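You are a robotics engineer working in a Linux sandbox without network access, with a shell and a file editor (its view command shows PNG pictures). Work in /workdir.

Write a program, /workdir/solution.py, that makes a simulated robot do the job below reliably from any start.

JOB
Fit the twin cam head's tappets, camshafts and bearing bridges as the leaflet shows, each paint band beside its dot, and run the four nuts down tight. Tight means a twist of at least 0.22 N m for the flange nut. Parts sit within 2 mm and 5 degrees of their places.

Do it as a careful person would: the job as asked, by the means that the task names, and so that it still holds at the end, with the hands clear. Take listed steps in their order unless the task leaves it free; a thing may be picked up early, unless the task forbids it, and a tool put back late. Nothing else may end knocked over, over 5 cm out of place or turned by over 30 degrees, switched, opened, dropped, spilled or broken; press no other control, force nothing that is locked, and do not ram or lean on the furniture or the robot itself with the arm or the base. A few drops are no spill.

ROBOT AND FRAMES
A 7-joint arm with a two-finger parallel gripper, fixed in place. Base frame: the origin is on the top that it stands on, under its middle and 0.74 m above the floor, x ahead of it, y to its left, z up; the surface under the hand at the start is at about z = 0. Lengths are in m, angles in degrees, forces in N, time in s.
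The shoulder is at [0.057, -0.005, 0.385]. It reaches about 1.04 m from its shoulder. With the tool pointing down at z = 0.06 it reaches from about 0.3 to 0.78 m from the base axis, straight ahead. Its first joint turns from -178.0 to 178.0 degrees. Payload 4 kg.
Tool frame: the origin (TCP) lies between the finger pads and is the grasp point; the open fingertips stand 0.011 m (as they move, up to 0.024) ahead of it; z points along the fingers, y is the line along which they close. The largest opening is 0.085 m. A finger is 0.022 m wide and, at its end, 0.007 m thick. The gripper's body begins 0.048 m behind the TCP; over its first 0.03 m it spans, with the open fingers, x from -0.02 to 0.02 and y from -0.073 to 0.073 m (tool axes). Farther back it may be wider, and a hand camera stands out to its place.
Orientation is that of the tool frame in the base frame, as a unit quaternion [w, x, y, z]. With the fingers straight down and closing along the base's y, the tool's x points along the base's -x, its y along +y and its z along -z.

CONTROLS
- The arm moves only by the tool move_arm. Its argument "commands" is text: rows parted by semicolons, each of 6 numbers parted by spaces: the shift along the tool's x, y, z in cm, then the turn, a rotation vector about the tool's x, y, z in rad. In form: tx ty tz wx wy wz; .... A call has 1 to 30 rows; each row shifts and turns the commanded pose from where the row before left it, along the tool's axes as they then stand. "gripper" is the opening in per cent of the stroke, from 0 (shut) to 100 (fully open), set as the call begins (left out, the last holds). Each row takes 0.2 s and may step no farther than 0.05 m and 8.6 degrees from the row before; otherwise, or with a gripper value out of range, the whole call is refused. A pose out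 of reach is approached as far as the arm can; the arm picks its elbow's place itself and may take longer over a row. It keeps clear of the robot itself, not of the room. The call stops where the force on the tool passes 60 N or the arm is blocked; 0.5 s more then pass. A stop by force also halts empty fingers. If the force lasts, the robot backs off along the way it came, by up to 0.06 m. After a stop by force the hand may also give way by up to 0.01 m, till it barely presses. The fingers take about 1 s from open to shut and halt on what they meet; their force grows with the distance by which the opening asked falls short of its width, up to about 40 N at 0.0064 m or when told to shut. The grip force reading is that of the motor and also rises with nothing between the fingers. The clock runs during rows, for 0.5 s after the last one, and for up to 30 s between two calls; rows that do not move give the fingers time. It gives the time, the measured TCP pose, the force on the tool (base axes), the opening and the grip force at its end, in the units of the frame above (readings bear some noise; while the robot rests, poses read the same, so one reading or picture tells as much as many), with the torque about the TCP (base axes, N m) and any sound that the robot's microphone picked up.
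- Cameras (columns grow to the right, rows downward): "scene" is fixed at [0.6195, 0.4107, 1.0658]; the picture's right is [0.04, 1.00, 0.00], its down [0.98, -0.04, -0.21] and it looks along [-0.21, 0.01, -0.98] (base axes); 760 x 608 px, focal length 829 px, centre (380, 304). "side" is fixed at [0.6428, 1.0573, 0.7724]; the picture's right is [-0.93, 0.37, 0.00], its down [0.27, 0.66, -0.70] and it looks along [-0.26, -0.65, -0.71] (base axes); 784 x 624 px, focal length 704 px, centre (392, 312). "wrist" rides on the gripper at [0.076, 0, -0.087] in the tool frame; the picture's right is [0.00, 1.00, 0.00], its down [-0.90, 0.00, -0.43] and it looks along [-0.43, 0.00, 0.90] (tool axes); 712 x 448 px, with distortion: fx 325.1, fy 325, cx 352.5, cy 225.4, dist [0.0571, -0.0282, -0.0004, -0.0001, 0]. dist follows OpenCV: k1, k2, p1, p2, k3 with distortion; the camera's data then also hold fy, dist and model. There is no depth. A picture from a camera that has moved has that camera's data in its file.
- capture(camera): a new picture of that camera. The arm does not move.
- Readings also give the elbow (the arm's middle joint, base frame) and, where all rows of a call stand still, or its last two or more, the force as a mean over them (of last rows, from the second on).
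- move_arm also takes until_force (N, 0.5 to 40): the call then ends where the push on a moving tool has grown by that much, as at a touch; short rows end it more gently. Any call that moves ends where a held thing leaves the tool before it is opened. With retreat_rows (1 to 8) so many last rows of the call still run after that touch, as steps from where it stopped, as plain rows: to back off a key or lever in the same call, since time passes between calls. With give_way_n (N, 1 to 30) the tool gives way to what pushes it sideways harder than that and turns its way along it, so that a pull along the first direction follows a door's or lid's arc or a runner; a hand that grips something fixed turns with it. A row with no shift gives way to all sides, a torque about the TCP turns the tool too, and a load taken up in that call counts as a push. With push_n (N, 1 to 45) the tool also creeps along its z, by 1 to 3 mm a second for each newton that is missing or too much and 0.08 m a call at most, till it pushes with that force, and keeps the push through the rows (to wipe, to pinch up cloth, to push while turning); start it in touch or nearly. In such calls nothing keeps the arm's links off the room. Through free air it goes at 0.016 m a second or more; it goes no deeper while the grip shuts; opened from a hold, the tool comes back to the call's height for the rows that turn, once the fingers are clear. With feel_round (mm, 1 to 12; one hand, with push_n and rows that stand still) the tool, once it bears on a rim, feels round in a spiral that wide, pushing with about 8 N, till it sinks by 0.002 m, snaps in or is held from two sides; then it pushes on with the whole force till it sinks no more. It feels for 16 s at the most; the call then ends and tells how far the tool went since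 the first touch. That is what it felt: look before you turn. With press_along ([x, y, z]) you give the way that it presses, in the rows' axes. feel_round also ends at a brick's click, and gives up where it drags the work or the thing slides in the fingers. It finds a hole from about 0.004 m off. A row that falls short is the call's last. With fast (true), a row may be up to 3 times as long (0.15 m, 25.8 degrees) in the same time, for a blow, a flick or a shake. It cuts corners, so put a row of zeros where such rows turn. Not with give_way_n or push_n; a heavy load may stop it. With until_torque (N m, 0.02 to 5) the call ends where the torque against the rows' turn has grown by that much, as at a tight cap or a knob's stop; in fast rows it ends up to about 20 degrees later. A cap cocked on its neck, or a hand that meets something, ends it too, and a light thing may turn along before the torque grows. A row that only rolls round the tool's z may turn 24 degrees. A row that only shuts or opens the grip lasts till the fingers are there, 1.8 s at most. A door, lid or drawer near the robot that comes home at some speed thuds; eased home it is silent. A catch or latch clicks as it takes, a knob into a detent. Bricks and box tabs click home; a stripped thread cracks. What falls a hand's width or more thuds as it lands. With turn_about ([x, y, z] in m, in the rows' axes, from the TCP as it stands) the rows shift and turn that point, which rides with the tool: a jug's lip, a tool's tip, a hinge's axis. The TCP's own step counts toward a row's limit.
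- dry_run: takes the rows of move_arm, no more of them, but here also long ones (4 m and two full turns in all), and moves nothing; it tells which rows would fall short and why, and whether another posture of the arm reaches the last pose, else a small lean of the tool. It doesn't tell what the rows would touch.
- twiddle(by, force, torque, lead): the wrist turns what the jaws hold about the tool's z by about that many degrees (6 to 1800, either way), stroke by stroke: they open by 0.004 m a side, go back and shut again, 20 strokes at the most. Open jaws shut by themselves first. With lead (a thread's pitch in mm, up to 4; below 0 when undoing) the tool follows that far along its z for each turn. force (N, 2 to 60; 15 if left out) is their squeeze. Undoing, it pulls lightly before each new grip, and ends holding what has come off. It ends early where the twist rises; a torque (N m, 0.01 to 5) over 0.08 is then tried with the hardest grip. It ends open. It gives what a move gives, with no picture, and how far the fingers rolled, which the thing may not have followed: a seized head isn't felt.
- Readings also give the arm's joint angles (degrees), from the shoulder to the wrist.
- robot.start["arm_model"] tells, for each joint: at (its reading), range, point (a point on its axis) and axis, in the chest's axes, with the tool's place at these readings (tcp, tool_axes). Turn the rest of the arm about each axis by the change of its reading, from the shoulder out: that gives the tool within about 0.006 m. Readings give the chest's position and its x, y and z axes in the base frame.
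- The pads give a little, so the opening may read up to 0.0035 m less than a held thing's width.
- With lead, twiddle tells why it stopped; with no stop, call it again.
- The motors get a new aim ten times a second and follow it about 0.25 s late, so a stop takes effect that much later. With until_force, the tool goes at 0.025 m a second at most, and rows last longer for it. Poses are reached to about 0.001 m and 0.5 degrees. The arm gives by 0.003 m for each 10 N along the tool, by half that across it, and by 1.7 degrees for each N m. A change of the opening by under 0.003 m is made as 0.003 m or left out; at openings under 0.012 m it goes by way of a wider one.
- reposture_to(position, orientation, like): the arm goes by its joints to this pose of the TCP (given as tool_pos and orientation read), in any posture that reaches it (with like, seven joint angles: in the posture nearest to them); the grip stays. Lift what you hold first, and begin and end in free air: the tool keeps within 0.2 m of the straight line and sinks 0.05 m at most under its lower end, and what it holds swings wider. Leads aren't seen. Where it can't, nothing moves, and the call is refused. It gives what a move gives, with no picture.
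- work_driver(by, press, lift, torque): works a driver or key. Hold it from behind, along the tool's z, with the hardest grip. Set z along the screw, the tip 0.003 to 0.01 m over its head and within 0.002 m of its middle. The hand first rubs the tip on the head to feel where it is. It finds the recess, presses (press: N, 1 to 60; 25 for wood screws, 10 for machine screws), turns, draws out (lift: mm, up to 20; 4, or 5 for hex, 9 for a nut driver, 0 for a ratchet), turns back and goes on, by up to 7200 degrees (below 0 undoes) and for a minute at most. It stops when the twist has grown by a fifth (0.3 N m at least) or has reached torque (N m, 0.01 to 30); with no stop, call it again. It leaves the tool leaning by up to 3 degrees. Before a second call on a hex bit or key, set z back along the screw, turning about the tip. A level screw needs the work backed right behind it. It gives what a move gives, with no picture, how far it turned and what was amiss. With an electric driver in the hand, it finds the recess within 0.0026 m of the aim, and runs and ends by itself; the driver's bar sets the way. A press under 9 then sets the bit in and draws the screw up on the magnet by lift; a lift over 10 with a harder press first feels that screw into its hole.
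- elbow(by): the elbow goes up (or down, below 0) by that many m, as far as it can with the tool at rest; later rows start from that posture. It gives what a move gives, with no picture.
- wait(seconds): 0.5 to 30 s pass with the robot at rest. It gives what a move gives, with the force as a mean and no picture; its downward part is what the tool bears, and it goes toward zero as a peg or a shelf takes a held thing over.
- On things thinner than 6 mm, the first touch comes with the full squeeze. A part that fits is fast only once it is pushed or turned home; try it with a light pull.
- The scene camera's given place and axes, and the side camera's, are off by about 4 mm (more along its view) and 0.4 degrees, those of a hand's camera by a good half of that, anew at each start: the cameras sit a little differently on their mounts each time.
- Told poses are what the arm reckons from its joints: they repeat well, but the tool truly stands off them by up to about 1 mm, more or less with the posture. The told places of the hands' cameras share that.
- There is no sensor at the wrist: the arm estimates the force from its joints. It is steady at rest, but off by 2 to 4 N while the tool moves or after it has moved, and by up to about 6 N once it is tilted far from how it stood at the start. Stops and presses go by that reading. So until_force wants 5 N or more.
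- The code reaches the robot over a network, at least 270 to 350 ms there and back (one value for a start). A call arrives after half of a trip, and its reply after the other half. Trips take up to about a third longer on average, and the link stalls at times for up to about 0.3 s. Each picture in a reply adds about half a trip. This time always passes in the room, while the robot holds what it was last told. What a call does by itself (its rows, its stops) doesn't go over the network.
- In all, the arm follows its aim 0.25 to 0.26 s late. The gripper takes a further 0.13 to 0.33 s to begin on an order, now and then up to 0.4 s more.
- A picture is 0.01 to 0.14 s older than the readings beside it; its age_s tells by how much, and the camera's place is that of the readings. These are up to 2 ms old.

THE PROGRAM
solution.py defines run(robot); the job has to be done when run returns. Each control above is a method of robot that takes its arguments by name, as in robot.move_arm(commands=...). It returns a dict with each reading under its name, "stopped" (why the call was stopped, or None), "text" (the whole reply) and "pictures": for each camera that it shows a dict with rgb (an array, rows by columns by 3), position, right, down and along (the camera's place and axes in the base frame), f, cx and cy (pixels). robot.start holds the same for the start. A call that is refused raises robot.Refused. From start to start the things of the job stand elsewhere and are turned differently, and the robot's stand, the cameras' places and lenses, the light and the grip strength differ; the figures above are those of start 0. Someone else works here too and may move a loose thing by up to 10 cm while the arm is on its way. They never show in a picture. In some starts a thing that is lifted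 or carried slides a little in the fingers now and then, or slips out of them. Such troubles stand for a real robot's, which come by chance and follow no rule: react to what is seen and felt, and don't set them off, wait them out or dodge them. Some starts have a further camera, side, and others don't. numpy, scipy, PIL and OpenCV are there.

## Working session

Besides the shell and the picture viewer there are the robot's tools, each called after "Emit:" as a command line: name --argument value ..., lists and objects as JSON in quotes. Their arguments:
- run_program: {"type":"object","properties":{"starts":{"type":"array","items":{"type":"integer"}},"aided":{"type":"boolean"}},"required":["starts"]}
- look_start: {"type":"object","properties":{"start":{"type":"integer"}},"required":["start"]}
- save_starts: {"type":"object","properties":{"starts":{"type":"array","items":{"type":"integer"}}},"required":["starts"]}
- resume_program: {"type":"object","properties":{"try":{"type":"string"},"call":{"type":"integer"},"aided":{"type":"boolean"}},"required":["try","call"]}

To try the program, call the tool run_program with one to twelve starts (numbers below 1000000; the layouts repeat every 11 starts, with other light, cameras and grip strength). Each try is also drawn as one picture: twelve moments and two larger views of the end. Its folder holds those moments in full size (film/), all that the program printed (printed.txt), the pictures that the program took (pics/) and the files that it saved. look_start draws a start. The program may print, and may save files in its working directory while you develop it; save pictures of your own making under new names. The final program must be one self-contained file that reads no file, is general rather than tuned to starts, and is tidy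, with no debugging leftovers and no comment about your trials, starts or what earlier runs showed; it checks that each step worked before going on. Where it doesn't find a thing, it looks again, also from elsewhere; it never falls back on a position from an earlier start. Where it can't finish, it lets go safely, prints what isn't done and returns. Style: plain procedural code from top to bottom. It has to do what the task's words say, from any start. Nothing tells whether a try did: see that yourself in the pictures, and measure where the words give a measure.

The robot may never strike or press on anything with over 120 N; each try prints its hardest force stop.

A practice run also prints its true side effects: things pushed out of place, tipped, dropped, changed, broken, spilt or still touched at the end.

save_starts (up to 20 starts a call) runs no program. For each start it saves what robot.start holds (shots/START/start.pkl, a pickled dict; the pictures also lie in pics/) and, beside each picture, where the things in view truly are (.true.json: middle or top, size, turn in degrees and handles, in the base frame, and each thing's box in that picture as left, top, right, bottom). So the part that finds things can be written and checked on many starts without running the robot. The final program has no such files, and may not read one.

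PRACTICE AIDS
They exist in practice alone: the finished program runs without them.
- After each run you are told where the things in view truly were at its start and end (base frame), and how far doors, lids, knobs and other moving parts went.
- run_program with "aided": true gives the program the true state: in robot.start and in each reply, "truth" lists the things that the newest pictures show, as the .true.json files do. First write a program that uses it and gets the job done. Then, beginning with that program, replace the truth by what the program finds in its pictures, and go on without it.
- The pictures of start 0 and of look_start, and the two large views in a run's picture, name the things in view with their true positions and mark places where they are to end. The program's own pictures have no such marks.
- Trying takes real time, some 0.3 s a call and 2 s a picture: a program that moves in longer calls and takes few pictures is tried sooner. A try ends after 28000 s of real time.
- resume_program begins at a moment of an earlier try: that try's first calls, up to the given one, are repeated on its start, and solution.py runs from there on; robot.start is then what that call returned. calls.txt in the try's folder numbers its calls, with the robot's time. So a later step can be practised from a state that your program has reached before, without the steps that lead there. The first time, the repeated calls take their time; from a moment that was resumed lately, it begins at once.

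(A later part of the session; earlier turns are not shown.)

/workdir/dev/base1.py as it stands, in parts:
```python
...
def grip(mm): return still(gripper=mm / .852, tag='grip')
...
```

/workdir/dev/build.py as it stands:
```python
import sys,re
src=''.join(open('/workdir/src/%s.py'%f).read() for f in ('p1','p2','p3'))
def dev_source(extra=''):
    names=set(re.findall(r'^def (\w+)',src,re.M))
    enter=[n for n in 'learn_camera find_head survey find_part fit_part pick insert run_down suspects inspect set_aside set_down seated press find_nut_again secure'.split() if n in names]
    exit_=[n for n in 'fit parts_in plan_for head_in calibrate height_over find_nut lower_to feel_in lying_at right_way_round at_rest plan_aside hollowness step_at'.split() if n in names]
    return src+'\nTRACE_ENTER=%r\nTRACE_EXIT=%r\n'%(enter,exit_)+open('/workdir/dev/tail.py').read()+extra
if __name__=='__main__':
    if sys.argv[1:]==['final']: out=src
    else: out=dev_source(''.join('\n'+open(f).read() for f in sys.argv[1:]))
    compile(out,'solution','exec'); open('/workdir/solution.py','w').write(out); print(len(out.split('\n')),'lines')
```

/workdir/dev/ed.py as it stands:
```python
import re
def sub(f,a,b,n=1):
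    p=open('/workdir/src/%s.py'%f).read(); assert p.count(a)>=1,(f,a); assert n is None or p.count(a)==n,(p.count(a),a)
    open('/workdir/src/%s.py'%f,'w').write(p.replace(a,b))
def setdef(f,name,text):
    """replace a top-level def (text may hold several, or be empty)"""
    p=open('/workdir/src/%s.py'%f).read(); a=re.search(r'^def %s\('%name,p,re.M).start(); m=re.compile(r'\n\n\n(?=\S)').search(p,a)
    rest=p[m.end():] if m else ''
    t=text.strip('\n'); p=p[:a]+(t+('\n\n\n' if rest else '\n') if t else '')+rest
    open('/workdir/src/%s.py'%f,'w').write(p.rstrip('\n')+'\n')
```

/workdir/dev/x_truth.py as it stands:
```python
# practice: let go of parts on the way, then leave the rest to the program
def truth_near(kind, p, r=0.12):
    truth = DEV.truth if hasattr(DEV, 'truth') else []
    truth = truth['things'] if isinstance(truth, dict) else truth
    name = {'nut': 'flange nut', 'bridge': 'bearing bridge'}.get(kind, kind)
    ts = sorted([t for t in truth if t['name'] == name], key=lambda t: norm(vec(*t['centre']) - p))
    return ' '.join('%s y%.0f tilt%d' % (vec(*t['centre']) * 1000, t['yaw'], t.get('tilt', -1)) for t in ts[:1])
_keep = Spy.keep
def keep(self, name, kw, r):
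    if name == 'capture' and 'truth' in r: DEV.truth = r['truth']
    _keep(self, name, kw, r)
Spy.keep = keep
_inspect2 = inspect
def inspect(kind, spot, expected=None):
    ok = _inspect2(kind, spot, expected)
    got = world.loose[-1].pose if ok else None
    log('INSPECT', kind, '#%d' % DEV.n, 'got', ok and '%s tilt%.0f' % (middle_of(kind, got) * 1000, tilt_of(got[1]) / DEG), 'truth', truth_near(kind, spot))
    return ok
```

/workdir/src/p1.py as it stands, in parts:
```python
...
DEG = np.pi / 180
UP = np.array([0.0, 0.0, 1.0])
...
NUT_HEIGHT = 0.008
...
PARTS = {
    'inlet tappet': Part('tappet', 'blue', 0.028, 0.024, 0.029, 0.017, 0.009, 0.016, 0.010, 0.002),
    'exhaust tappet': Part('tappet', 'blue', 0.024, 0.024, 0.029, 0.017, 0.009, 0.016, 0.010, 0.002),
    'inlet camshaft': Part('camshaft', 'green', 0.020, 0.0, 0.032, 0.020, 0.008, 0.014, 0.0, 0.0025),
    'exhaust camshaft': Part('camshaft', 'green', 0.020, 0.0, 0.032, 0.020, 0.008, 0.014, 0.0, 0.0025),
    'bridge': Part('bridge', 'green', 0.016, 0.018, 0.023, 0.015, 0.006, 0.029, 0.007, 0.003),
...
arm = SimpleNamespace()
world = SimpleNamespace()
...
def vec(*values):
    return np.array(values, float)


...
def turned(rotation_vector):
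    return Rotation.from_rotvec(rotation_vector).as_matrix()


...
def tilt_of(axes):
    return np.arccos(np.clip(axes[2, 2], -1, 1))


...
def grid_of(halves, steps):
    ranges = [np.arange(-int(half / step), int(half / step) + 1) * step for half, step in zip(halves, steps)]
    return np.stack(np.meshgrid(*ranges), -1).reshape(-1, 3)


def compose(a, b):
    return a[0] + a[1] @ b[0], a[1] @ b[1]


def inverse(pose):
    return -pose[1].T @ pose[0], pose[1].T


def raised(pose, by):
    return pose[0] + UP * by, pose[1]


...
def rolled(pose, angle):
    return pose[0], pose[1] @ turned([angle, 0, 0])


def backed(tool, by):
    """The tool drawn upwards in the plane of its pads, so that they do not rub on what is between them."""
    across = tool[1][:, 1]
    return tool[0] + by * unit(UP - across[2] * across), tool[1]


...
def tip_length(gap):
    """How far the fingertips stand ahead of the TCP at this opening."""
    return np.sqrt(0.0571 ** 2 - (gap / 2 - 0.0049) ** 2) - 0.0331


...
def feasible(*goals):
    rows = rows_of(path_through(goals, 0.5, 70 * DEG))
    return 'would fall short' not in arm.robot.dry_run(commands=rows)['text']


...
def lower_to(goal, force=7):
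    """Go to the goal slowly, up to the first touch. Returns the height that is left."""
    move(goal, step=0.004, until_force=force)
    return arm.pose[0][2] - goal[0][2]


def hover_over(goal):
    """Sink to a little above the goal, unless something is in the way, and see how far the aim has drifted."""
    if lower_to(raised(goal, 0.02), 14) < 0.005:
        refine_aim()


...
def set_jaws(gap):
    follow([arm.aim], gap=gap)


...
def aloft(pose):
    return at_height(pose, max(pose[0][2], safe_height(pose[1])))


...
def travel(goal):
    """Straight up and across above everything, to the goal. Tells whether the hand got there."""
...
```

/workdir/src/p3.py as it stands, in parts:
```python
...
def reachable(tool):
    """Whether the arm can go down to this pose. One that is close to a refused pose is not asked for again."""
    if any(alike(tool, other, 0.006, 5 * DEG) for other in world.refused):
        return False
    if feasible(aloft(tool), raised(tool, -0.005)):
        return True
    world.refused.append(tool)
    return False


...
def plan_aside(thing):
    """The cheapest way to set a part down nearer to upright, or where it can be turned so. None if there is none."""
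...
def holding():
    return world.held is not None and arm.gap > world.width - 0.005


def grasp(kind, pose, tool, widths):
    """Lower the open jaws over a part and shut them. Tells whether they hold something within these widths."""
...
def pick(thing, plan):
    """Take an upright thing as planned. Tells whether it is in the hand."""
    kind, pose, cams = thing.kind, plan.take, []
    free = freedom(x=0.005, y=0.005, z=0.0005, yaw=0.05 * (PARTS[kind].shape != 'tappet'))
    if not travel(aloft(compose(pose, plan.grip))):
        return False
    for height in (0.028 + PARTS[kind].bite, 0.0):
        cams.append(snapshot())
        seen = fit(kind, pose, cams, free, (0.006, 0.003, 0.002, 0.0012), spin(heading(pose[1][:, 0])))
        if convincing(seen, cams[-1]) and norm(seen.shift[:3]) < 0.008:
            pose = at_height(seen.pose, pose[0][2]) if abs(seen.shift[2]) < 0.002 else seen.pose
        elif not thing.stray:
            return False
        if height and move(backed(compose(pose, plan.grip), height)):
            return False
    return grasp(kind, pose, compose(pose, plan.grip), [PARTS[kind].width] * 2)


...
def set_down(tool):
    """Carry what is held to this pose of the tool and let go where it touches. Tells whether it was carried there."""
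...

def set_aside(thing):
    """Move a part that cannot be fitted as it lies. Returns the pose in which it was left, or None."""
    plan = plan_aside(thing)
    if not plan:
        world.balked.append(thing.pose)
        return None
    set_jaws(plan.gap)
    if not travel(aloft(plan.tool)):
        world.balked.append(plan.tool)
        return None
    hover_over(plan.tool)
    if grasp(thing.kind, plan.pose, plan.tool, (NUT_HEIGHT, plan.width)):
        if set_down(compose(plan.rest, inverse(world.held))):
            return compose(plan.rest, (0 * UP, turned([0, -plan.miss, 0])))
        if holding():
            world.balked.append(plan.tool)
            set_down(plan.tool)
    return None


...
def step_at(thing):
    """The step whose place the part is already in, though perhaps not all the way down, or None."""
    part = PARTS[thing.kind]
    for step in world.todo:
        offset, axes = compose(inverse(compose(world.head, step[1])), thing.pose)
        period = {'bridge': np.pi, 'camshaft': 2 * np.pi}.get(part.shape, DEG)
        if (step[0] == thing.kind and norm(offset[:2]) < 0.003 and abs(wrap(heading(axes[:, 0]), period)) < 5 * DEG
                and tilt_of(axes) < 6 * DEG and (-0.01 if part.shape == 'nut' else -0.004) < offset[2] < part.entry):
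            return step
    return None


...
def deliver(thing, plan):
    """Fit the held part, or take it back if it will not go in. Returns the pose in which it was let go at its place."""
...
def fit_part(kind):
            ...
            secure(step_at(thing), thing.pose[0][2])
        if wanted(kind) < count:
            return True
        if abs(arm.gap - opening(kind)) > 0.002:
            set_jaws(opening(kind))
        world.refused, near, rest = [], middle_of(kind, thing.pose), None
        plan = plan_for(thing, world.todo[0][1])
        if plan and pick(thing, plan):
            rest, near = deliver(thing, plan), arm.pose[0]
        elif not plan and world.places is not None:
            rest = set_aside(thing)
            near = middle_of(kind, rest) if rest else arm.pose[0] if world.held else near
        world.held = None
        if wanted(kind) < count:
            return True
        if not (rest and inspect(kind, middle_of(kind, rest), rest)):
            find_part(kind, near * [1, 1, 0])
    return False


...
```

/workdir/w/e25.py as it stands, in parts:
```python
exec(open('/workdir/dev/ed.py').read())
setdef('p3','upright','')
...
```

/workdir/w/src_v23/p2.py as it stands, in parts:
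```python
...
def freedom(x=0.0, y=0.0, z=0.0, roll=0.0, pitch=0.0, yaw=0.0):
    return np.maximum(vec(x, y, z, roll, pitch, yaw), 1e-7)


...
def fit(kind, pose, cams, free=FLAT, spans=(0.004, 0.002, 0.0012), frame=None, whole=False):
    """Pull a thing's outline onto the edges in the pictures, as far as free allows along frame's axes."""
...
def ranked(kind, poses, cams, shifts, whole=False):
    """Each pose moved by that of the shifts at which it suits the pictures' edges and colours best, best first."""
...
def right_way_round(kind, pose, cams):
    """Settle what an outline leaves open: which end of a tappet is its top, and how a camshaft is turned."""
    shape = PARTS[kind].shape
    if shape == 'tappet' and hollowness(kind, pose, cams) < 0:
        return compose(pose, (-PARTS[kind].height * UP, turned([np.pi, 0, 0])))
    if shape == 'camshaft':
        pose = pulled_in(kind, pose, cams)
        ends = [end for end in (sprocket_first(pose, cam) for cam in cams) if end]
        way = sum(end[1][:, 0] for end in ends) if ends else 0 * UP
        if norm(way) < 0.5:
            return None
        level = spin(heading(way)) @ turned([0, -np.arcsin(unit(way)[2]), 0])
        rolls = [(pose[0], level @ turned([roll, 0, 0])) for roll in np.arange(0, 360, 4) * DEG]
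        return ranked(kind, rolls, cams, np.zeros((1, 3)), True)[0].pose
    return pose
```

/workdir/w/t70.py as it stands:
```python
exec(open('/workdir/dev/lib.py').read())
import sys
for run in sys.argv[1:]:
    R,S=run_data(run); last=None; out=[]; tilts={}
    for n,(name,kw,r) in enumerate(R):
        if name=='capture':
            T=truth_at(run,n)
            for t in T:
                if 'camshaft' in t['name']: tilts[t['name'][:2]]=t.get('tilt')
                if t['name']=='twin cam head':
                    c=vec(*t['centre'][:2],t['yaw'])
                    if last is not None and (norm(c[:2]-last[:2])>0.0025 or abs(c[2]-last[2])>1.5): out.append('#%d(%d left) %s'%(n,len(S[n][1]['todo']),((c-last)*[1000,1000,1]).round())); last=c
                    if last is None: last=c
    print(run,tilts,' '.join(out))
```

View /workdir/w/a.png

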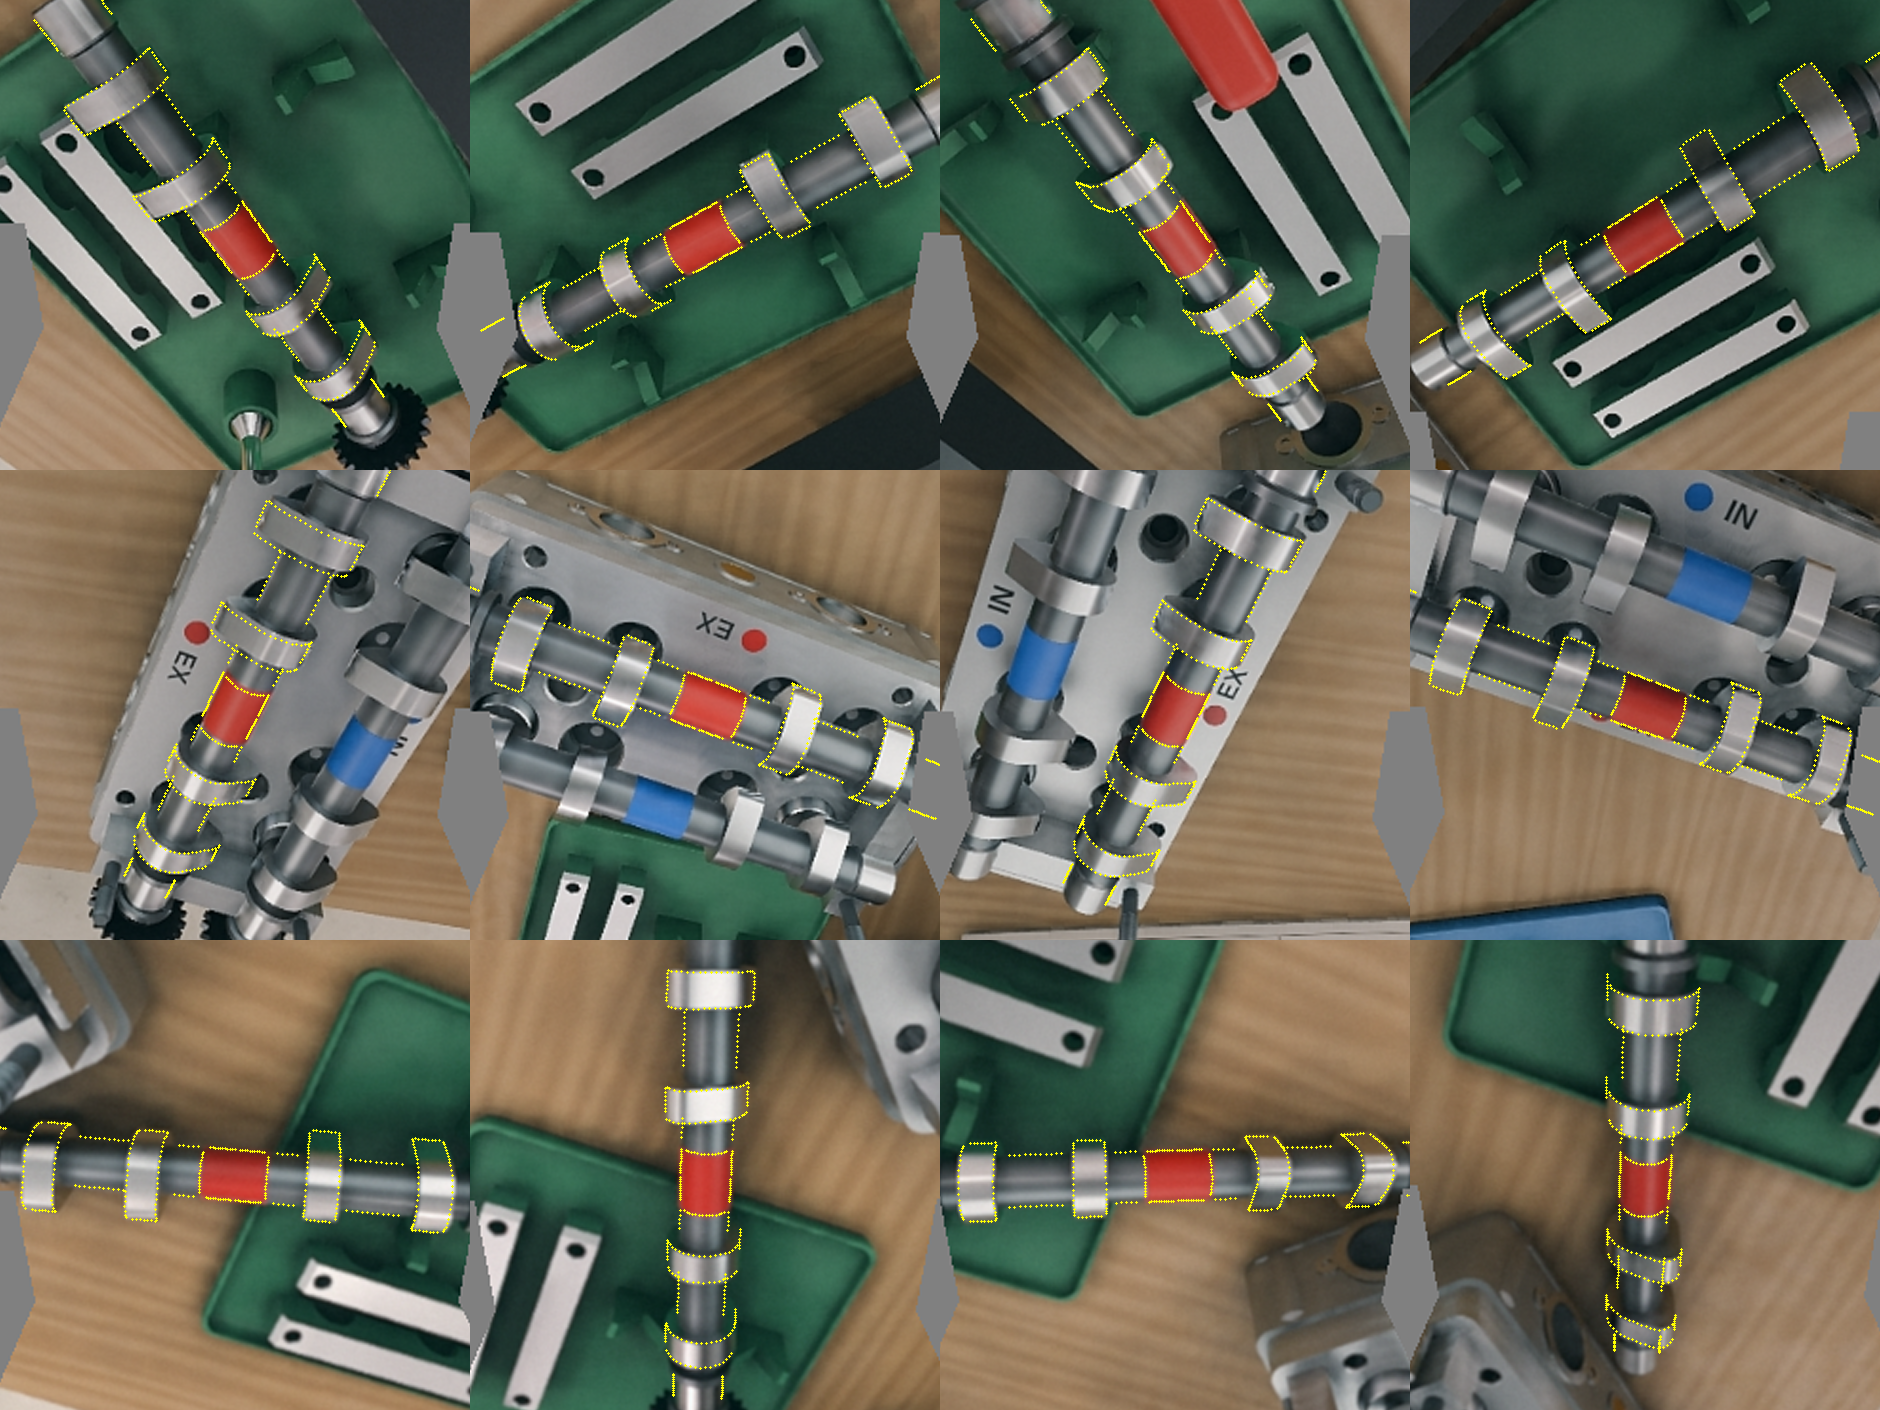

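```bash
cd /workdir && cat > w/e26.py <<'E'
exec(open('/workdir/dev/ed.py').read())
sub('p2','''        rolls = [(pose[0], level @ turned([roll, 0, 0])) for roll in np.arange(0, 360, 4) * DEG]
        return ranked(kind, rolls, cams, np.zeros((1, 3)), True)[0].pose
''','''        rolls = [rolled((pose[0], level), roll) for roll in np.arange(0, 360, 4) * DEG]
        pose = ranked(kind, rolls, cams, grid_of((0.001, 0.001, 0.001), (0.001, 0.001, 0.001)), True)[0].pose
        free = freedom(0.002, 0.002, 0.002, 0.2, 0.02, 0.02)
        return fit(kind, pose, cams, free, (0.003, 0.002, 0.0015, 0.0012), whole=True).pose
''')
sub('p3','''        period = {'bridge': np.pi, 'camshaft': 2 * np.pi}.get(part.shape, DEG)
''','')
sub('p3','''    part = PARTS[thing.kind]
    for step in world.todo:''','''    part = PARTS[thing.kind]
    period, tilt = vec(*{'bridge': (180, 8), 'camshaft': (360, 4.5)}.get(part.shape, (1, 8))) * DEG
    for step in world.todo:''')
sub('p3','tilt_of(axes) < 6 * DEG and','tilt_of(axes) < tilt and')
sub('p3','if feasible(aloft(tool), raised(tool, -0.005)):','if feasible(aloft(tool), backed(tool, 0.048), raised(tool, -0.005)):')
setdef('p3','grasp','''def grasp(kind, pose, tool, widths, spare=0.003):
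    """Lower the open jaws over a part, to within spare, and shut them. Tells whether they hold something this wide."""
    gap = arm.gap
    if lower_to(tool) < spare:
        set_jaws(0)
        if widths[0] - 0.0025 < arm.gap < widths[1] + 0.0025:
            world.kind, world.width, world.held = kind, arm.gap, compose(inverse(arm.pose), pose)
            return True
        set_jaws(gap)
    return False
''')
sub('p3','''    return grasp(kind, pose, compose(pose, plan.grip), [PARTS[kind].width] * 2)
''','''    depth = plan.grip[0] @ plan.grip[1][:, 2] + tip_length(PARTS[kind].width)
    return grasp(kind, pose, compose(pose, plan.grip), [PARTS[kind].width] * 2, max(0.003, depth - 0.007))
''')
setdef('p3','set_aside','''def set_aside(thing):
    """Move a part that cannot be fitted as it lies. Returns the pose in which it was left, or None."""
    plan = plan_aside(thing)
    if not plan:
        world.balked.append(thing.pose)
        return None
    set_jaws(plan.gap)
    if travel(aloft(plan.tool)):
        hover_over(plan.tool)
        if grasp(thing.kind, plan.pose, plan.tool, (NUT_HEIGHT, plan.width)):
            if set_down(compose(plan.rest, inverse(world.held))):
                return compose(plan.rest, (0 * UP, turned([0, -plan.miss, 0])))
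            if not holding():
                return None
            set_down(plan.tool)
    world.balked.append(plan.tool)
    return None
''')
sub('p3','''            rest, near = deliver(thing, plan), arm.pose[0]
        elif not plan and world.places is not None:''','''            rest, near = deliver(thing, plan), arm.pose[0]
        elif plan:
            world.balked.append(compose(plan.take, plan.grip))
        elif world.places is not None:''')
E
python3 w/e26.py; cp -r src w/src_v24; python3 dev/build.py dev/x_truth.py
```

```text
2087 lines
```

Emit:
run_program --starts '[28,31,41,30,13,10]' --aided true

```text
start 28: the program ran to its end; ended at 1430 s after 808 calls; force stops 0; side effects: none; picture: runs/024_start28/film.png
truly, at the start (base frame, m): twin cam head middle [0.353, 0.415, 0.058], turned 159.0 degrees; inlet tappet middle [0.747, 0.35, 0.017], turned -161.0 degrees; inlet tappet middle [0.7, 0.333, 0.017], turned -161.0 degrees; inlet tappet middle [0.653, 0.317, 0.017], turned -161.0 degrees; inlet tappet middle [0.606, 0.301, 0.017], turned -161.0 degrees; inlet camshaft middle [0.028, 0.326, 0.032], turned 165.0 degrees; exhaust tappet middle [0.729, 0.402, 0.017], turned -161.0 degrees; exhaust tappet middle [0.682, 0.385, 0.017], turned -161.0 degrees; exhaust tappet middle [0.635, 0.369, 0.017], turned -161.0 degrees; exhaust tappet middle [0.588, 0.352, 0.017], turned -161.0 degrees; exhaust camshaft middle [0.042, 0.38, 0.032], turned 165.0 degrees; bearing bridge middle [0.096, 0.407, 0.014], turned 75.0 degrees; bearing bridge middle [0.105, 0.44, 0.014], turned 75.0 degrees; flange nut middle [0.711, 0.454, 0.015], turned -161.0 degrees; flange nut middle [0.664, 0.437, 0.015], turned -161.0 degrees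; flange nut middle [0.617, 0.421, 0.015], turned -161.0 degrees
truly, at the end (base frame, m): twin cam head middle [0.378, 0.434, 0.058], turned 155.0 degrees; inlet tappet middle [0.298, 0.44, 0.058], turned -63.0 degrees; inlet tappet middle [0.335, 0.423, 0.058], turned -141.0 degrees; inlet tappet middle [0.398, 0.394, 0.058], turned -142.0 degrees; inlet tappet middle [0.435, 0.377, 0.058], turned -8.0 degrees; inlet camshaft middle [0.36, 0.412, 0.086], turned 155.0 degrees; exhaust tappet middle [0.321, 0.491, 0.058], turned 9.0 degrees; exhaust tappet middle [0.359, 0.474, 0.058], turned -126.0 degrees; exhaust tappet middle [0.421, 0.445, 0.058], turned -138.0 degrees; exhaust tappet middle [0.459, 0.429, 0.058], turned -8.0 degrees; exhaust camshaft middle [0.383, 0.463, 0.086], turned 155.0 degrees; bearing bridge middle [0.285, 0.477, 0.095], turned -25.0 degrees; bearing bridge middle [0.472, 0.392, 0.095], turned -25.0 degrees; flange nut middle [0.265, 0.434, 0.108], turned -154.0 degrees; flange nut middle [0.304, 0.52, 0.108], turned 114.0 degrees; flange nut middle [0.452, 0.348, 0.108], turned -125.0 degrees
robot time 1430, calls 808, pics 152, real 2157

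start 31: the program ran to its end; ended at 1242 s after 664 calls; force stops 0; side effects: none; picture: runs/024_start31/film.png
truly, at the start (base frame, m): twin cam head middle [0.476, 0.002, 0.058], turned 5.0 degrees; inlet tappet middle [0.707, -0.306, 0.017], turned 144.0 degrees; inlet tappet middle [0.666, -0.277, 0.017], turned 144.0 degrees; inlet tappet middle [0.626, -0.248, 0.017], turned 144.0 degrees; inlet tappet middle [0.585, -0.218, 0.017], turned 144.0 degrees; inlet camshaft middle [0.196, 0.183, 0.032], turned 139.0 degrees; exhaust tappet middle [0.739, -0.262, 0.017], turned 144.0 degrees; exhaust tappet middle [0.699, -0.233, 0.017], turned 144.0 degrees; exhaust tappet middle [0.658, -0.203, 0.017], turned 144.0 degrees; exhaust tappet middle [0.618, -0.174, 0.017], turned 144.0 degrees; exhaust camshaft middle [0.233, 0.225, 0.032], turned 139.0 degrees; bearing bridge middle [0.293, 0.225, 0.014], turned 49.0 degrees; bearing bridge middle [0.316, 0.25, 0.014], turned 49.0 degrees; flange nut middle [0.771, -0.218, 0.015], turned 144.0 degrees; flange nut middle [0.731, -0.188, 0.015], turned 144.0 degrees; flange nut middle [0.69, -0.159, 0.015], turned 144.0 degrees
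truly, at the end (base frame, m): twin cam head middle [0.476, 0.0, 0.058], turned 5.0 degrees; inlet tappet middle [0.549, 0.034, 0.058], turned -151.0 degrees; inlet tappet middle [0.508, 0.031, 0.058], turned 164.0 degrees; inlet tappet middle [0.439, 0.025, 0.058], turned 172.0 degrees; inlet tappet middle [0.399, 0.022, 0.058], turned -106.0 degrees; inlet camshaft middle [0.481, 0.029, 0.086], turned 5.0 degrees; exhaust tappet middle [0.554, -0.022, 0.058], turned 151.0 degrees; exhaust tappet middle [0.513, -0.025, 0.058], turned -164.0 degrees; exhaust tappet middle [0.444, -0.03, 0.058], turned 172.0 degrees; exhaust tappet middle [0.403, -0.033, 0.058], turned 165.0 degrees; exhaust camshaft middle [0.487, -0.027, 0.086], turned 5.0 degrees; bearing bridge middle [0.373, -0.008, 0.095], turned 5.0 degrees; bearing bridge middle [0.579, 0.008, 0.095], turned 5.0 degrees; flange nut middle [0.575, 0.056, 0.108], turned 50.0 degrees; flange nut middle [0.583, -0.039, 0.108], turned 173.0 degrees; flange nut middle [0.37, 0.04, 0.108], turned 173.0 degrees
robot time 1242, calls 664, pics 141, real 1593

start 41: the program ran to its end; ended at 1522 s after 826 calls; force stops 0; side effects: none; picture: runs/024_start41/film.png
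truly, at the start (base frame, m): twin cam head middle [0.244, 0.327, 0.058], turned 78.0 degrees; inlet tappet middle [0.698, 0.303, 0.017], turned -160.0 degrees; inlet tappet middle [0.651, 0.287, 0.017], turned -160.0 degrees; inlet tappet middle [0.604, 0.27, 0.017], turned -160.0 degrees; inlet tappet middle [0.557, 0.253, 0.017], turned -160.0 degrees; inlet camshaft middle [-0.013, 0.25, 0.032], turned 174.0 degrees; exhaust tappet middle [0.679, 0.355, 0.017], turned -160.0 degrees; exhaust tappet middle [0.632, 0.338, 0.017], turned -160.0 degrees; exhaust tappet middle [0.585, 0.322, 0.017], turned -160.0 degrees; exhaust tappet middle [0.538, 0.305, 0.017], turned -160.0 degrees; exhaust camshaft middle [-0.007, 0.305, 0.032], turned 174.0 degrees; bearing bridge middle [0.042, 0.34, 0.014], turned 84.0 degrees; bearing bridge middle [0.045, 0.374, 0.014], turned 84.0 degrees; flange nut middle [0.661, 0.407, 0.015], turned -160.0 degrees; flange nut middle [0.614, 0.39, 0.015], turned -160.0 degrees; flange nut middle [0.567, 0.374, 0.015], turned -160.0 degrees
truly, at the end (base frame, m): twin cam head middle [0.246, 0.326, 0.058], turned 78.0 degrees; inlet tappet middle [0.234, 0.406, 0.058], turned -83.0 degrees; inlet tappet middle [0.226, 0.366, 0.058], turned -126.0 degrees; inlet tappet middle [0.212, 0.298, 0.058], turned -128.0 degrees; inlet tappet middle [0.203, 0.258, 0.058], turned -83.0 degrees; inlet camshaft middle [0.22, 0.339, 0.086], turned 78.0 degrees; exhaust tappet middle [0.289, 0.394, 0.058], turned -140.0 degrees; exhaust tappet middle [0.281, 0.354, 0.058], turned -93.0 degrees; exhaust tappet middle [0.266, 0.287, 0.058], turned -138.0 degrees; exhaust tappet middle [0.257, 0.246, 0.058], turned -129.0 degrees; exhaust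 camshaft middle [0.275, 0.327, 0.086], turned 78.0 degrees; bearing bridge middle [0.225, 0.225, 0.095], turned 78.0 degrees; bearing bridge middle [0.268, 0.427, 0.095], turned 78.0 degrees; flange nut middle [0.221, 0.437, 0.108], turned -172.0 degrees; flange nut middle [0.314, 0.417, 0.108], turned 158.0 degrees; flange nut middle [0.178, 0.235, 0.108], turned 97.0 degrees
robot time 1522, calls 826, pics 169, real 1928

start 30: the program ran to its end; ended at 1166 s after 624 calls; force stops 0; side effects: none; picture: runs/024_start30/film.png
truly, at the start (base frame, m): twin cam head middle [0.244, 0.327, 0.058], turned 78.0 degrees; inlet tappet middle [0.698, 0.304, 0.017], turned -160.0 degrees; inlet tappet middle [0.651, 0.287, 0.017], turned -160.0 degrees; inlet tappet middle [0.604, 0.27, 0.017], turned -160.0 degrees; inlet tappet middle [0.556, 0.253, 0.017], turned -160.0 degrees; inlet camshaft middle [-0.013, 0.25, 0.032], turned 174.0 degrees; exhaust tappet middle [0.679, 0.356, 0.017], turned -160.0 degrees; exhaust tappet middle [0.632, 0.339, 0.017], turned -160.0 degrees; exhaust tappet middle [0.585, 0.322, 0.017], turned -160.0 degrees; exhaust tappet middle [0.538, 0.305, 0.017], turned -160.0 degrees; exhaust camshaft middle [-0.008, 0.305, 0.032], turned 174.0 degrees; bearing bridge middle [0.042, 0.34, 0.014], turned 84.0 degrees; bearing bridge middle [0.045, 0.374, 0.014], turned 84.0 degrees; flange nut middle [0.661, 0.407, 0.015], turned -160.0 degrees; flange nut middle [0.614, 0.391, 0.015], turned -160.0 degrees; flange nut middle [0.567, 0.374, 0.015], turned -160.0 degrees
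truly, at the end (base frame, m): twin cam head middle [0.247, 0.325, 0.058], turned 79.0 degrees; inlet tappet middle [0.235, 0.404, 0.058], turned -83.0 degrees; inlet tappet middle [0.227, 0.364, 0.058], turned -128.0 degrees; inlet tappet middle [0.213, 0.296, 0.058], turned -128.0 degrees; inlet tappet middle [0.206, 0.256, 0.058], turned -83.0 degrees; inlet camshaft middle [0.221, 0.337, 0.086], turned 79.0 degrees; exhaust tappet middle [0.29, 0.393, 0.058], turned -139.0 degrees; exhaust tappet middle [0.282, 0.353, 0.058], turned -95.0 degrees; exhaust tappet middle [0.268, 0.286, 0.058], turned -139.0 degrees; exhaust tappet middle [0.26, 0.245, 0.058], turned -129.0 degrees; exhaust camshaft middle [0.276, 0.326, 0.086], turned 79.0 degrees; bearing bridge middle [0.228, 0.223, 0.095], turned 79.0 degrees; bearing bridge middle [0.268, 0.425, 0.095], turned 79.0 degrees; flange nut middle [0.221, 0.435, 0.108], turned 121.0 degrees; flange nut middle [0.314, 0.417, 0.108], turned -118.0 degrees; flange nut middle [0.181, 0.233, 0.108], turned -149.0 degrees
robot time 1166, calls 624, pics 138, real 1483

start 13: the program ran to its end; ended at 1247 s after 666 calls; force stops 0; side effects: none; picture: runs/024_start13/film.png
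truly, at the start (base frame, m): twin cam head middle [0.343, 0.312, 0.058], turned 169.0 degrees; inlet tappet middle [0.736, 0.28, 0.017], turned -167.0 degrees; inlet tappet middle [0.688, 0.269, 0.017], turned -167.0 degrees; inlet tappet middle [0.639, 0.258, 0.017], turned -167.0 degrees; inlet tappet middle [0.59, 0.246, 0.017], turned -167.0 degrees; inlet camshaft middle [0.036, 0.265, 0.032], turned 172.0 degrees; exhaust tappet middle [0.724, 0.334, 0.017], turned -167.0 degrees; exhaust tappet middle [0.675, 0.323, 0.017], turned -167.0 degrees; exhaust tappet middle [0.627, 0.311, 0.017], turned -167.0 degrees; exhaust tappet middle [0.578, 0.3, 0.017], turned -167.0 degrees; exhaust camshaft middle [0.043, 0.32, 0.032], turned 172.0 degrees; bearing bridge middle [0.094, 0.353, 0.014], turned 82.0 degrees; bearing bridge middle [0.099, 0.387, 0.014], turned 82.0 degrees; flange nut middle [0.711, 0.388, 0.015], turned -167.0 degrees; flange nut middle [0.663, 0.376, 0.015], turned -167.0 degrees; flange nut middle [0.614, 0.365, 0.015], turned -167.0 degrees
truly, at the end (base frame, m): twin cam head middle [0.353, 0.325, 0.058], turned 169.0 degrees; inlet tappet middle [0.274, 0.312, 0.058], turned 31.0 degrees; inlet tappet middle [0.314, 0.304, 0.058], turned -149.0 degrees; inlet tappet middle [0.381, 0.291, 0.058], turned -149.0 degrees; inlet tappet middle [0.422, 0.283, 0.058], turned -1.0 degrees; inlet camshaft middle [0.34, 0.299, 0.086], turned 169.0 degrees; exhaust tappet middle [0.284, 0.367, 0.058], turned -1.0 degrees; exhaust tappet middle [0.325, 0.359, 0.058], turned -127.0 degrees; exhaust tappet middle [0.392, 0.346, 0.058], turned -150.0 degrees; exhaust tappet middle [0.432, 0.337, 0.058], turned -2.0 degrees; exhaust camshaft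 middle [0.352, 0.354, 0.086], turned 169.0 degrees; bearing bridge middle [0.454, 0.305, 0.095], turned -11.0 degrees; bearing bridge middle [0.252, 0.345, 0.095], turned 169.0 degrees; flange nut middle [0.243, 0.298, 0.108], turned -145.0 degrees; flange nut middle [0.261, 0.392, 0.108], turned -114.0 degrees; flange nut middle [0.445, 0.258, 0.108], turned -143.0 degrees
robot time 1247, calls 666, pics 141, real 1640

start 10: the program ran to its end; ended at 1206 s after 641 calls; force stops 0; side effects: none; picture: runs/024_start10/film.png
truly, at the start (base frame, m): twin cam head middle [0.321, 0.405, 0.058], turned 175.0 degrees; inlet tappet middle [0.719, 0.319, 0.017], turned -177.0 degrees; inlet tappet middle [0.669, 0.316, 0.017], turned -177.0 degrees; inlet tappet middle [0.619, 0.313, 0.017], turned -177.0 degrees; inlet tappet middle [0.57, 0.31, 0.017], turned -177.0 degrees; inlet camshaft middle [0.033, 0.323, 0.032], turned -169.0 degrees; exhaust tappet middle [0.716, 0.374, 0.017], turned -177.0 degrees; exhaust tappet middle [0.666, 0.371, 0.017], turned -177.0 degrees; exhaust tappet middle [0.616, 0.368, 0.017], turned -177.0 degrees; exhaust tappet middle [0.566, 0.365, 0.017], turned -177.0 degrees; exhaust camshaft middle [0.022, 0.378, 0.032], turned -169.0 degrees; bearing bridge middle [0.058, 0.427, 0.014], turned 101.0 degrees; bearing bridge middle [0.052, 0.46, 0.014], turned 101.0 degrees; flange nut middle [0.713, 0.429, 0.015], turned -177.0 degrees; flange nut middle [0.663, 0.426, 0.015], turned -177.0 degrees; flange nut middle [0.613, 0.423, 0.015], turned -177.0 degrees
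truly, at the end (base frame, m): twin cam head middle [0.325, 0.411, 0.058], turned 174.0 degrees; inlet tappet middle [0.247, 0.391, 0.058], turned 27.0 degrees; inlet tappet middle [0.288, 0.387, 0.058], turned -152.0 degrees; inlet tappet middle [0.357, 0.38, 0.058], turned -152.0 degrees; inlet tappet middle [0.398, 0.376, 0.058], turned -151.0 degrees; inlet camshaft middle [0.315, 0.384, 0.086], turned 174.0 degrees; exhaust tappet middle [0.253, 0.446, 0.058], turned 0.0 degrees; exhaust tappet middle [0.293, 0.442, 0.058], turned -131.0 degrees; exhaust tappet middle [0.362, 0.436, 0.058], turned -151.0 degrees; exhaust tappet middle [0.403, 0.432, 0.058], turned 1.0 degrees; exhaust camshaft middle [0.321, 0.44, 0.086], turned 174.0 degrees; bearing bridge middle [0.428, 0.402, 0.095], turned -6.0 degrees; bearing bridge middle [0.223, 0.421, 0.095], turned 174.0 degrees; flange nut middle [0.218, 0.374, 0.108], turned -144.0 degrees; flange nut middle [0.227, 0.468, 0.108], turned -113.0 degrees; flange nut middle [0.423, 0.354, 0.108], turned 156.0 degrees
robot time 1206, calls 641, pics 139, real 1628
```

```bash
cd /workdir; python3 w/t70.py 024_start28 024_start13 024_start30 024_start41 024_start10 024_start31 2>&1 | fold -w 220; awk '/> run_down/{c++} c==3' runs/024_start28/log.txt | grep -v " 2r <\|< fit find_nut\|pic wrist" | cut -c1-160 | head -70
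```

```text
024_start28 {'in': 1, 'ex': 1} #362(4 left) [3. 2. 0.] #473(3 left) [3. 2. 0.] #501(3 left) [3. 1. 1.] #539(3 left) [3. 1. 1.] #610(2 left) [ 2.  3. -1.] #642(2 left) [ 2.  2. -1.] #664(2 left) [ 2.  2. -1.] #692(2 left)
 [ 2.  2. -1.] #742(1 left) [2. 2. 0.] #802(1 left) [ 3.  2. -1.]
024_start13 {'in': 23, 'ex': 1} #236(8 left) [3. 4. 0.] #244(8 left) [2. 4. 1.] #478(3 left) [2. 2. 0.] #577(2 left) [ 2.  2. -1.]
024_start30 {'in': 1, 'ex': 1} #420(3 left) [ 3. -2.  1.]
024_start41 {'in': 1, 'ex': 1} 
024_start10 {'in': 1, 'ex': 1} #427(3 left) [2. 2. 1.] #517(2 left) [ 1.  3. -1.]
024_start31 {'in': 1, 'ex': 1} 
    > run_down <[102.5 -47.3 120. ] y0.0>
      #584 t1011.4 1r <[278.7 503.3 179. ] y-19.6 l[ 6.  -0.4]> e[-1.6  1.  -0.1] F[-1.2  0.5  0.8] T-0.10 g21.2/0 j7 -81 gap=0.021 
      #586 t1019.2 31r <[281.9 500.8 169.7] y-139.3 l[ 0.1 -0. ]> e[-2.4  0.5 -0.3] F[-1.8 -1.2  0.5] T0.15 g21.2/0 j7 123  
      < find_nut  <[285.2 500.6 120. ] y160.1>
      #590 t1023.8 1r <[285.2 500.5 138.1] y-139.9 l[0.1 0.2]> e[ 0.  -0.1 -0.7] F[ 0.7 -3.3  0.9] T-0.17 g12.9/28 j7 122 gap=0 
      #591 t1025.4 24r <[285.2 500.4 138.1] y-155.3 l[0.2 0.3]> e[0.8 0.1 0.3] F[-0.2 -1.5  1.4] T-0.15 g12.9/28 j7 112 until_torque=0.22 stopped in row 4: the 
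      #602 t1039.4 1r <[285.2 500.1 138. ] y164.9 l[0.1 0.1]> e[ 0.  -0.3 -0.1] F[-0.9 -0.7  0.5] T0.00 g21.2/0 j7 79 gap=0.021 
      #603 t1041.3 5r <[285.5 500.7 143.1] y-134.9 l[0.1 0.1]> e[ 0.3  0.3 -0. ] F[-0.1 -0.3  0.2] T0.09 g21.2/0 j7 124  
      < find_nut  <[285.3 500.6 119.8] y105.1>
      #605 t1043.0 1r <[286.1 501.3 138.1] y-135.2 l[0.2 0.2]> e[ 0.8  0.8 -0.5] F[-0.4 -0.3  1. ] T0.04 g21.2/0 j7 124  
      #606 t1044.6 1r <[286.2 501.3 138.5] y-135.2 l[0.2 0.2]> e[ 0.9  0.8 -0.1] F[-0.1 -0.6  0.8] T0.01 g12.9/28 j7 124 gap=0 
      #607 t1051.1 24r <[286.  503.9 137.8] y-104.7 l[-0.5 -0.2]> e[1.6 3.6 0.2] F[-0.6  5.  -0.4] T-0.05 g12.9/27 j7 -134 until_torque=0.22 
      #608 t1052.9 1r <[286.1 504.  137.8] y-104.9 l[-0.5 -0.2]> e[1.7 3.7 0.2] F[-1.2  0.1 -0.3] T-0.12 g21.2/0 j7 -134 gap=0.021 
      #609 t1058.3 22r <[285.2 501.4 142.5] y-164.1 l[ 0.1 -0.1]> e[ 0.8  1.1 -0.1] F[-1.1 -1.2  0.8] T0.10 g21.2/0 j7 105  
      < find_nut  <[287.5 502.9 118.7] y135.3>
      #611 t1060.0 1r <[288.4 503.4 138.3] y-164.4 tilt180 to0> e[1.  0.5 0.8] F[-1.2  0.4  2.2] T0.02 g21.2/0 j7 105  
      #612 t1061.6 1r <[288.8 503.1 138.2] y-164.4 tilt180 to0> e[1.4 0.2 0.7] F[-1.3 -1.1  1.9] T-0.03 g13.1/28 j7 105 gap=0 
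      #613 t1063.2 22r <[289.  502.2 138.3] y174.3 l[0.2 0.2]> e[4.7 1.8 1.8] F[-0.5 -0.8 -0.6] T0.04 g12.9/28 j7 89 until_torque=0.22 stopped in row 4: the tor
      #624 t1077.1 1r <[289.4 503.  138.1] y134.1 l[0.1 0.4]> e[ 0.4  0.8 -0.2] F[-1.2 -0.2  0.2] T0.00 g21.2/0 j7 56 gap=0.021 
      #625 t1079.0 5r <[289.4 501.9 142.6] y-165.6 l[0.1 0.1]> e[ 0.4 -0.3 -0.7] F[-1.3 -0.6  0.4] T-0.23 g21.2/0 j7 99  
      < find_nut  <[288.4 503.9 118.5] y74.9>
      #627 t1080.7 1r <[289.4 504.5 138.2] y-165.4 l[0.1 0.2]> e[1.  0.6 1. ] F[-1.6 -0.4 -0.2] T-0.18 g21.2/0 j7 100  
      #628 t1082.3 1r <[289.7 504.2 138. ] y-164.9 l[0.1 0.2]> e[1.3 0.3 0.8] F[-1.5 -1.8  0.8] T-0.09 g13.1/27 j7 100 gap=0 
      #629 t1088.9 22r <[287.2 506.5 137.3] y-9.8 l[-0.2  0.9]> e[1.8 5.2 1.1] F[-2.9 -0.6  1.9] T-0.16 g12.9/28 j7 -61 until_torque=0.22 stopped in row 17: the
      #640 t1102.8 1r <[287.5 506.4 137.3] y-49.7 l[-0.6  0.5]> e[ 0.3 -0.1  0. ] F[-1.8  0.1  0.7] T-0.15 g21.2/0 j7 -94 gap=0.021 
      #641 t1107.2 17r <[287.2 507.  142.5] y-169.3 l[-0.3 -1.1]> e[0.  0.5 0.2] F[-2.1 -1.8  0.1] T0.15 g21.2/0 j7 95  
      < find_nut  <[291.3 507.1 117.6] y-169.3>
      #643 t1108.8 1r <[291.8 506.3 137.1] y-169.7 l[0.1 0.3]> e[ 0.5 -0.9  0.7] F[-1.1 -0.1  0.2] T0.03 g21.2/0 j7 96  
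      #644 t1110.3 1r <[291.8 506.9 137.1] y-169.7 l[0.  0.2]> e[ 0.5 -0.3  0.7] F[-1.1  2.   0.7] T0.07 g12.9/28 j7 95 gap=0 
      #645 t1116.2 22r <[289.7 508.2 136.4] y-104.7 l[-0.7  0.2]> e[1.3 3.8 1. ] F[-1.6  7.7  0.2] T-0.04 g12.9/28 j7 -134 until_torque=0.22 
      #646 t1118.2 1r <[289.7 508.1 136.4] y-104.8 l[-0.7  0.2]> e[1.3 3.7 1. ] F[-1.   0.3 -0.4] T-0.07 g21.2/0 j7 -134 gap=0.021 
      #647 t1123.7 22r <[289.2 503.8 140.6] y-164.4 l[0.  0.1]> e[ 0.8 -0.6  0.2] F[-0.6 -1.3  0.3] T-0.03 g21.2/0 j7 105  
      < find_nut  <[292.1 507.8 116.6] y-104.8>
      #649 t1125.3 1r <[292.8 507.5 135.6] y-164.9 l[0.  0.1]> e[ 0.7 -0.4  0.3] F[-2.1 -1.3  0.5] T-0.05 g21.2/0 j7 105  
      #650 t1126.9 1r <[292.6 507.5 135.6] y-164.9 l[-0.1  0.1]> e[ 0.5 -0.4  0.3] F[-2.1 -1.4  0.6] T-0.01 g12.9/28 j7 105 gap=0 
      #651 t1129.5 22r <[292.5 506.5 135.7] y113.4 l[-0.3  0.1]> e[3.3 1.4 1.4] F[-0.7 -0.1 -0.6] T-0.01 g12.9/28 j7 39 until_torque=0.22 stopped in row 8: the 
      #662 t1143.5 1r <[292.1 505.8 135.4] y73.5 l[-0.5 -0.2]> e[-0.4 -0.7 -0.3] F[-0.8  0.   1.4] T0.06 g21.2/0 j7 7 gap=0.021 
      #663 t1146.3 10r <[292.9 506.4 140.2] y-166.3 l[0.1 0.5]> e[ 0.4 -0.1 -0.5] F[-1.8 -1.   0.1] T-0.09 g21.2/0 j7 105  
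      < find_nut  <[293.7 509.4 116.2] y133.4>
      #665 t1148.0 1r <[293.9 509.4 134.7] y-166.6 l[ 0.3 -0. ]> e[ 0.2 -0.  -0.3] F[-1.4 -1.   0.6] T0.03 g21.2/0 j7 106  
      #666 t1149.6 1r <[293.8 509.  135.1] y-166.6 l[ 0.2 -0. ]> e[ 0.1 -0.4  0.1] F[-1.2 -2.1  1.2] T0.01 g12.9/28 j7 106 gap=0 
      #667 t1155.8 22r <[292.2 510.5 134.4] y-104.5 l[-0.6 -0.1]> e[1.3 3.8 0.4] F[-1.4  6.1 -0.3] T0.00 g12.9/28 j7 -131 until_torque=0.22 
      #668 t1157.7 1r <[292.2 510.6 134.4] y-104.7 l[-0.6 -0.1]> e[1.3 3.9 0.4] F[-2.  -0.8  0.2] T-0.02 g21.2/0 j7 -131 gap=0.021 
      #669 t1163.1 21r <[292.3 506.7 138.6] y-164.4 l[0.2 0.1]> e[ 1.4  0.  -0.4] F[-1.5 -0.6 -0.1] T-0.04 g21.2/0 j7 102  
      < find_nut  <[294.7 510.4 115.1] y-164.9>
      #671 t1164.8 1r <[295.4 510.4 134.6] y-165.1 l[ 0.2 -0. ]> e[0.7 0.  0.7] F[ 0.1 -1.8  1.3] T-0.13 g21.2/0 j7 102  
      #672 t1166.4 1r <[295.4 510.2 134.5] y-165.1 l[ 0.1 -0.1]> e[ 0.7 -0.2  0.6] F[ 0.2 -2.3  1.5] T-0.13 g12.9/28 j7 102 gap=0 
      #673 t1170.4 22r <[294.1 509.1 134.2] y80.8 l[-0.2  0.5]> e[2.3 1.5 1.3] F[-0.6 -1.3  0.5] T0.06 g12.9/28 j7 10 until_torque=0.22 stopped in row 10: the t
      #684 t1185.2 1r <[293.2 510.2 133.9] y41.0 l[-0.7  0.1]> e[-0.9  1.1 -0.3] F[-1.4 -2.5  1.3] T0.01 g21.2/0 j7 -22 gap=0.021 
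      #685 t1189.1 14r <[294.1 509.1 138.6] y-139.0 l[ 0.7 -0.1]> e[ 0.   0.  -0.6] F[-1.5 -2.1  0.4] T0.02 g21.2/0 j7 127  
      < find_nut  <[296.7 512.1 114.6] y40.8>
      #687 t1190.7 1r <[297.1 513.1 133.4] y-139.1 l[ 0.2 -0.2]> e[0.4 1.  0.1] F[-0.5 -1.6  0.7] T0.09 g21.2/0 j7 127  
      #688 t1192.3 1r <[297.2 512.9 133.5] y-139.1 l[ 0.1 -0. ]> e[0.5 0.8 0.2] F[-0.6 -2.2  1.4] T0.11 g12.9/27 j7 127 gap=0 
      #689 t1198.3 24r <[294.6 513.8 132.5] y-105.0 l[-0.9 -0. ]> e[0.8 4.5 0.2] F[ 1.6  6.9 -0.2] T-0.05 g12.9/28 j7 -133 until_torque=0.22 
      #690 t1200.2 1r <[294.6 513.8 132.5] y-105.1 l[-0.9 -0. ]> e[0.8 4.5 0.2] F[ 0.1 -0.3  0.1] T-0.08 g21.2/0 j7 -133 gap=0.021 
      #691 t1205.6 22r <[294.1 509.9 137.4] y-164.7 l[-0.  -0.2]> e[0.3 0.6 0.1] F[-1.3 -1.5 -0.3] T-0.02 g21.2/0 j7 106  
      < find_nut  <[297.2 512.5 113.5] y74.4>
      #693 t1207.2 1r <[297.6 513.4 132.4] y-165.7 l[ 0.5 -0.1]> e[0.4 0.9 0.2] F[-1.  -1.   0.7] T-0.05 g21.2/0 j7 106  
      #694 t1208.6 1r <[297.4 512.6 132. ] y-165.6 l[ 0.2 -0. ]> e[ 0.2  0.1 -0.2] F[-1.6 -3.3  1.2] T-0.01 g12.9/28 j7 105 gap=0 
      #695 t1214.5 22r <[295.7 513.9 131.4] y-92.8 l[-1.1  0.1]> e[1.4 4.1 0.2] F[-3.1 -1.4  0.4] T-0.01 g13.1/27 j7 -126 until_torque=0.22 stopped in row 22: t
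      #699 t1219.6 1r <[296.2 514.5 131.5] y-105.2 l[-1.1  0. ]> e[0.5 0.6 0.1] F[0.2 0.2 0.9] T0.00 g20.7/0 j7 -138 gap=0.021 
    < run_down  True
  < secure  None
< fit_part  True
> fit_part nut
  < step_at  None
  < plan_for  {grip=<[-6.2  0.  19. ] y0.0 l[15.  0.]> take=<[710.1 451.6  19. ] y47.5> put=<[102.5  47.3 120. ] y-90.0>}
  > pick {nut <[710.1 451.6  19. ] y47.5> n81 s1.00 m0.77 d[-0.3 -0.2  0. ] [ 0.   0.  -0.5]} {grip=<[-6.2  0.  19. ] y0.0 l[15.  0.]> take=<[710.1 451.6  19. ]
    #703 t1227.2 21r <[705.4 446.1 169.3] y47.3 l[15.1  0. ]> e[-0.4 -0.9 -0.7] F[-1.1 -0.3  0. ] T-0.06 g21.2/0 j7 19  
    < fit pick {nut <[709.7 452.3  19. ] y48.1> n84 s0.98 m0.69 d[0.3 0.7 0. ] [-0.   0.   0.6]}
```

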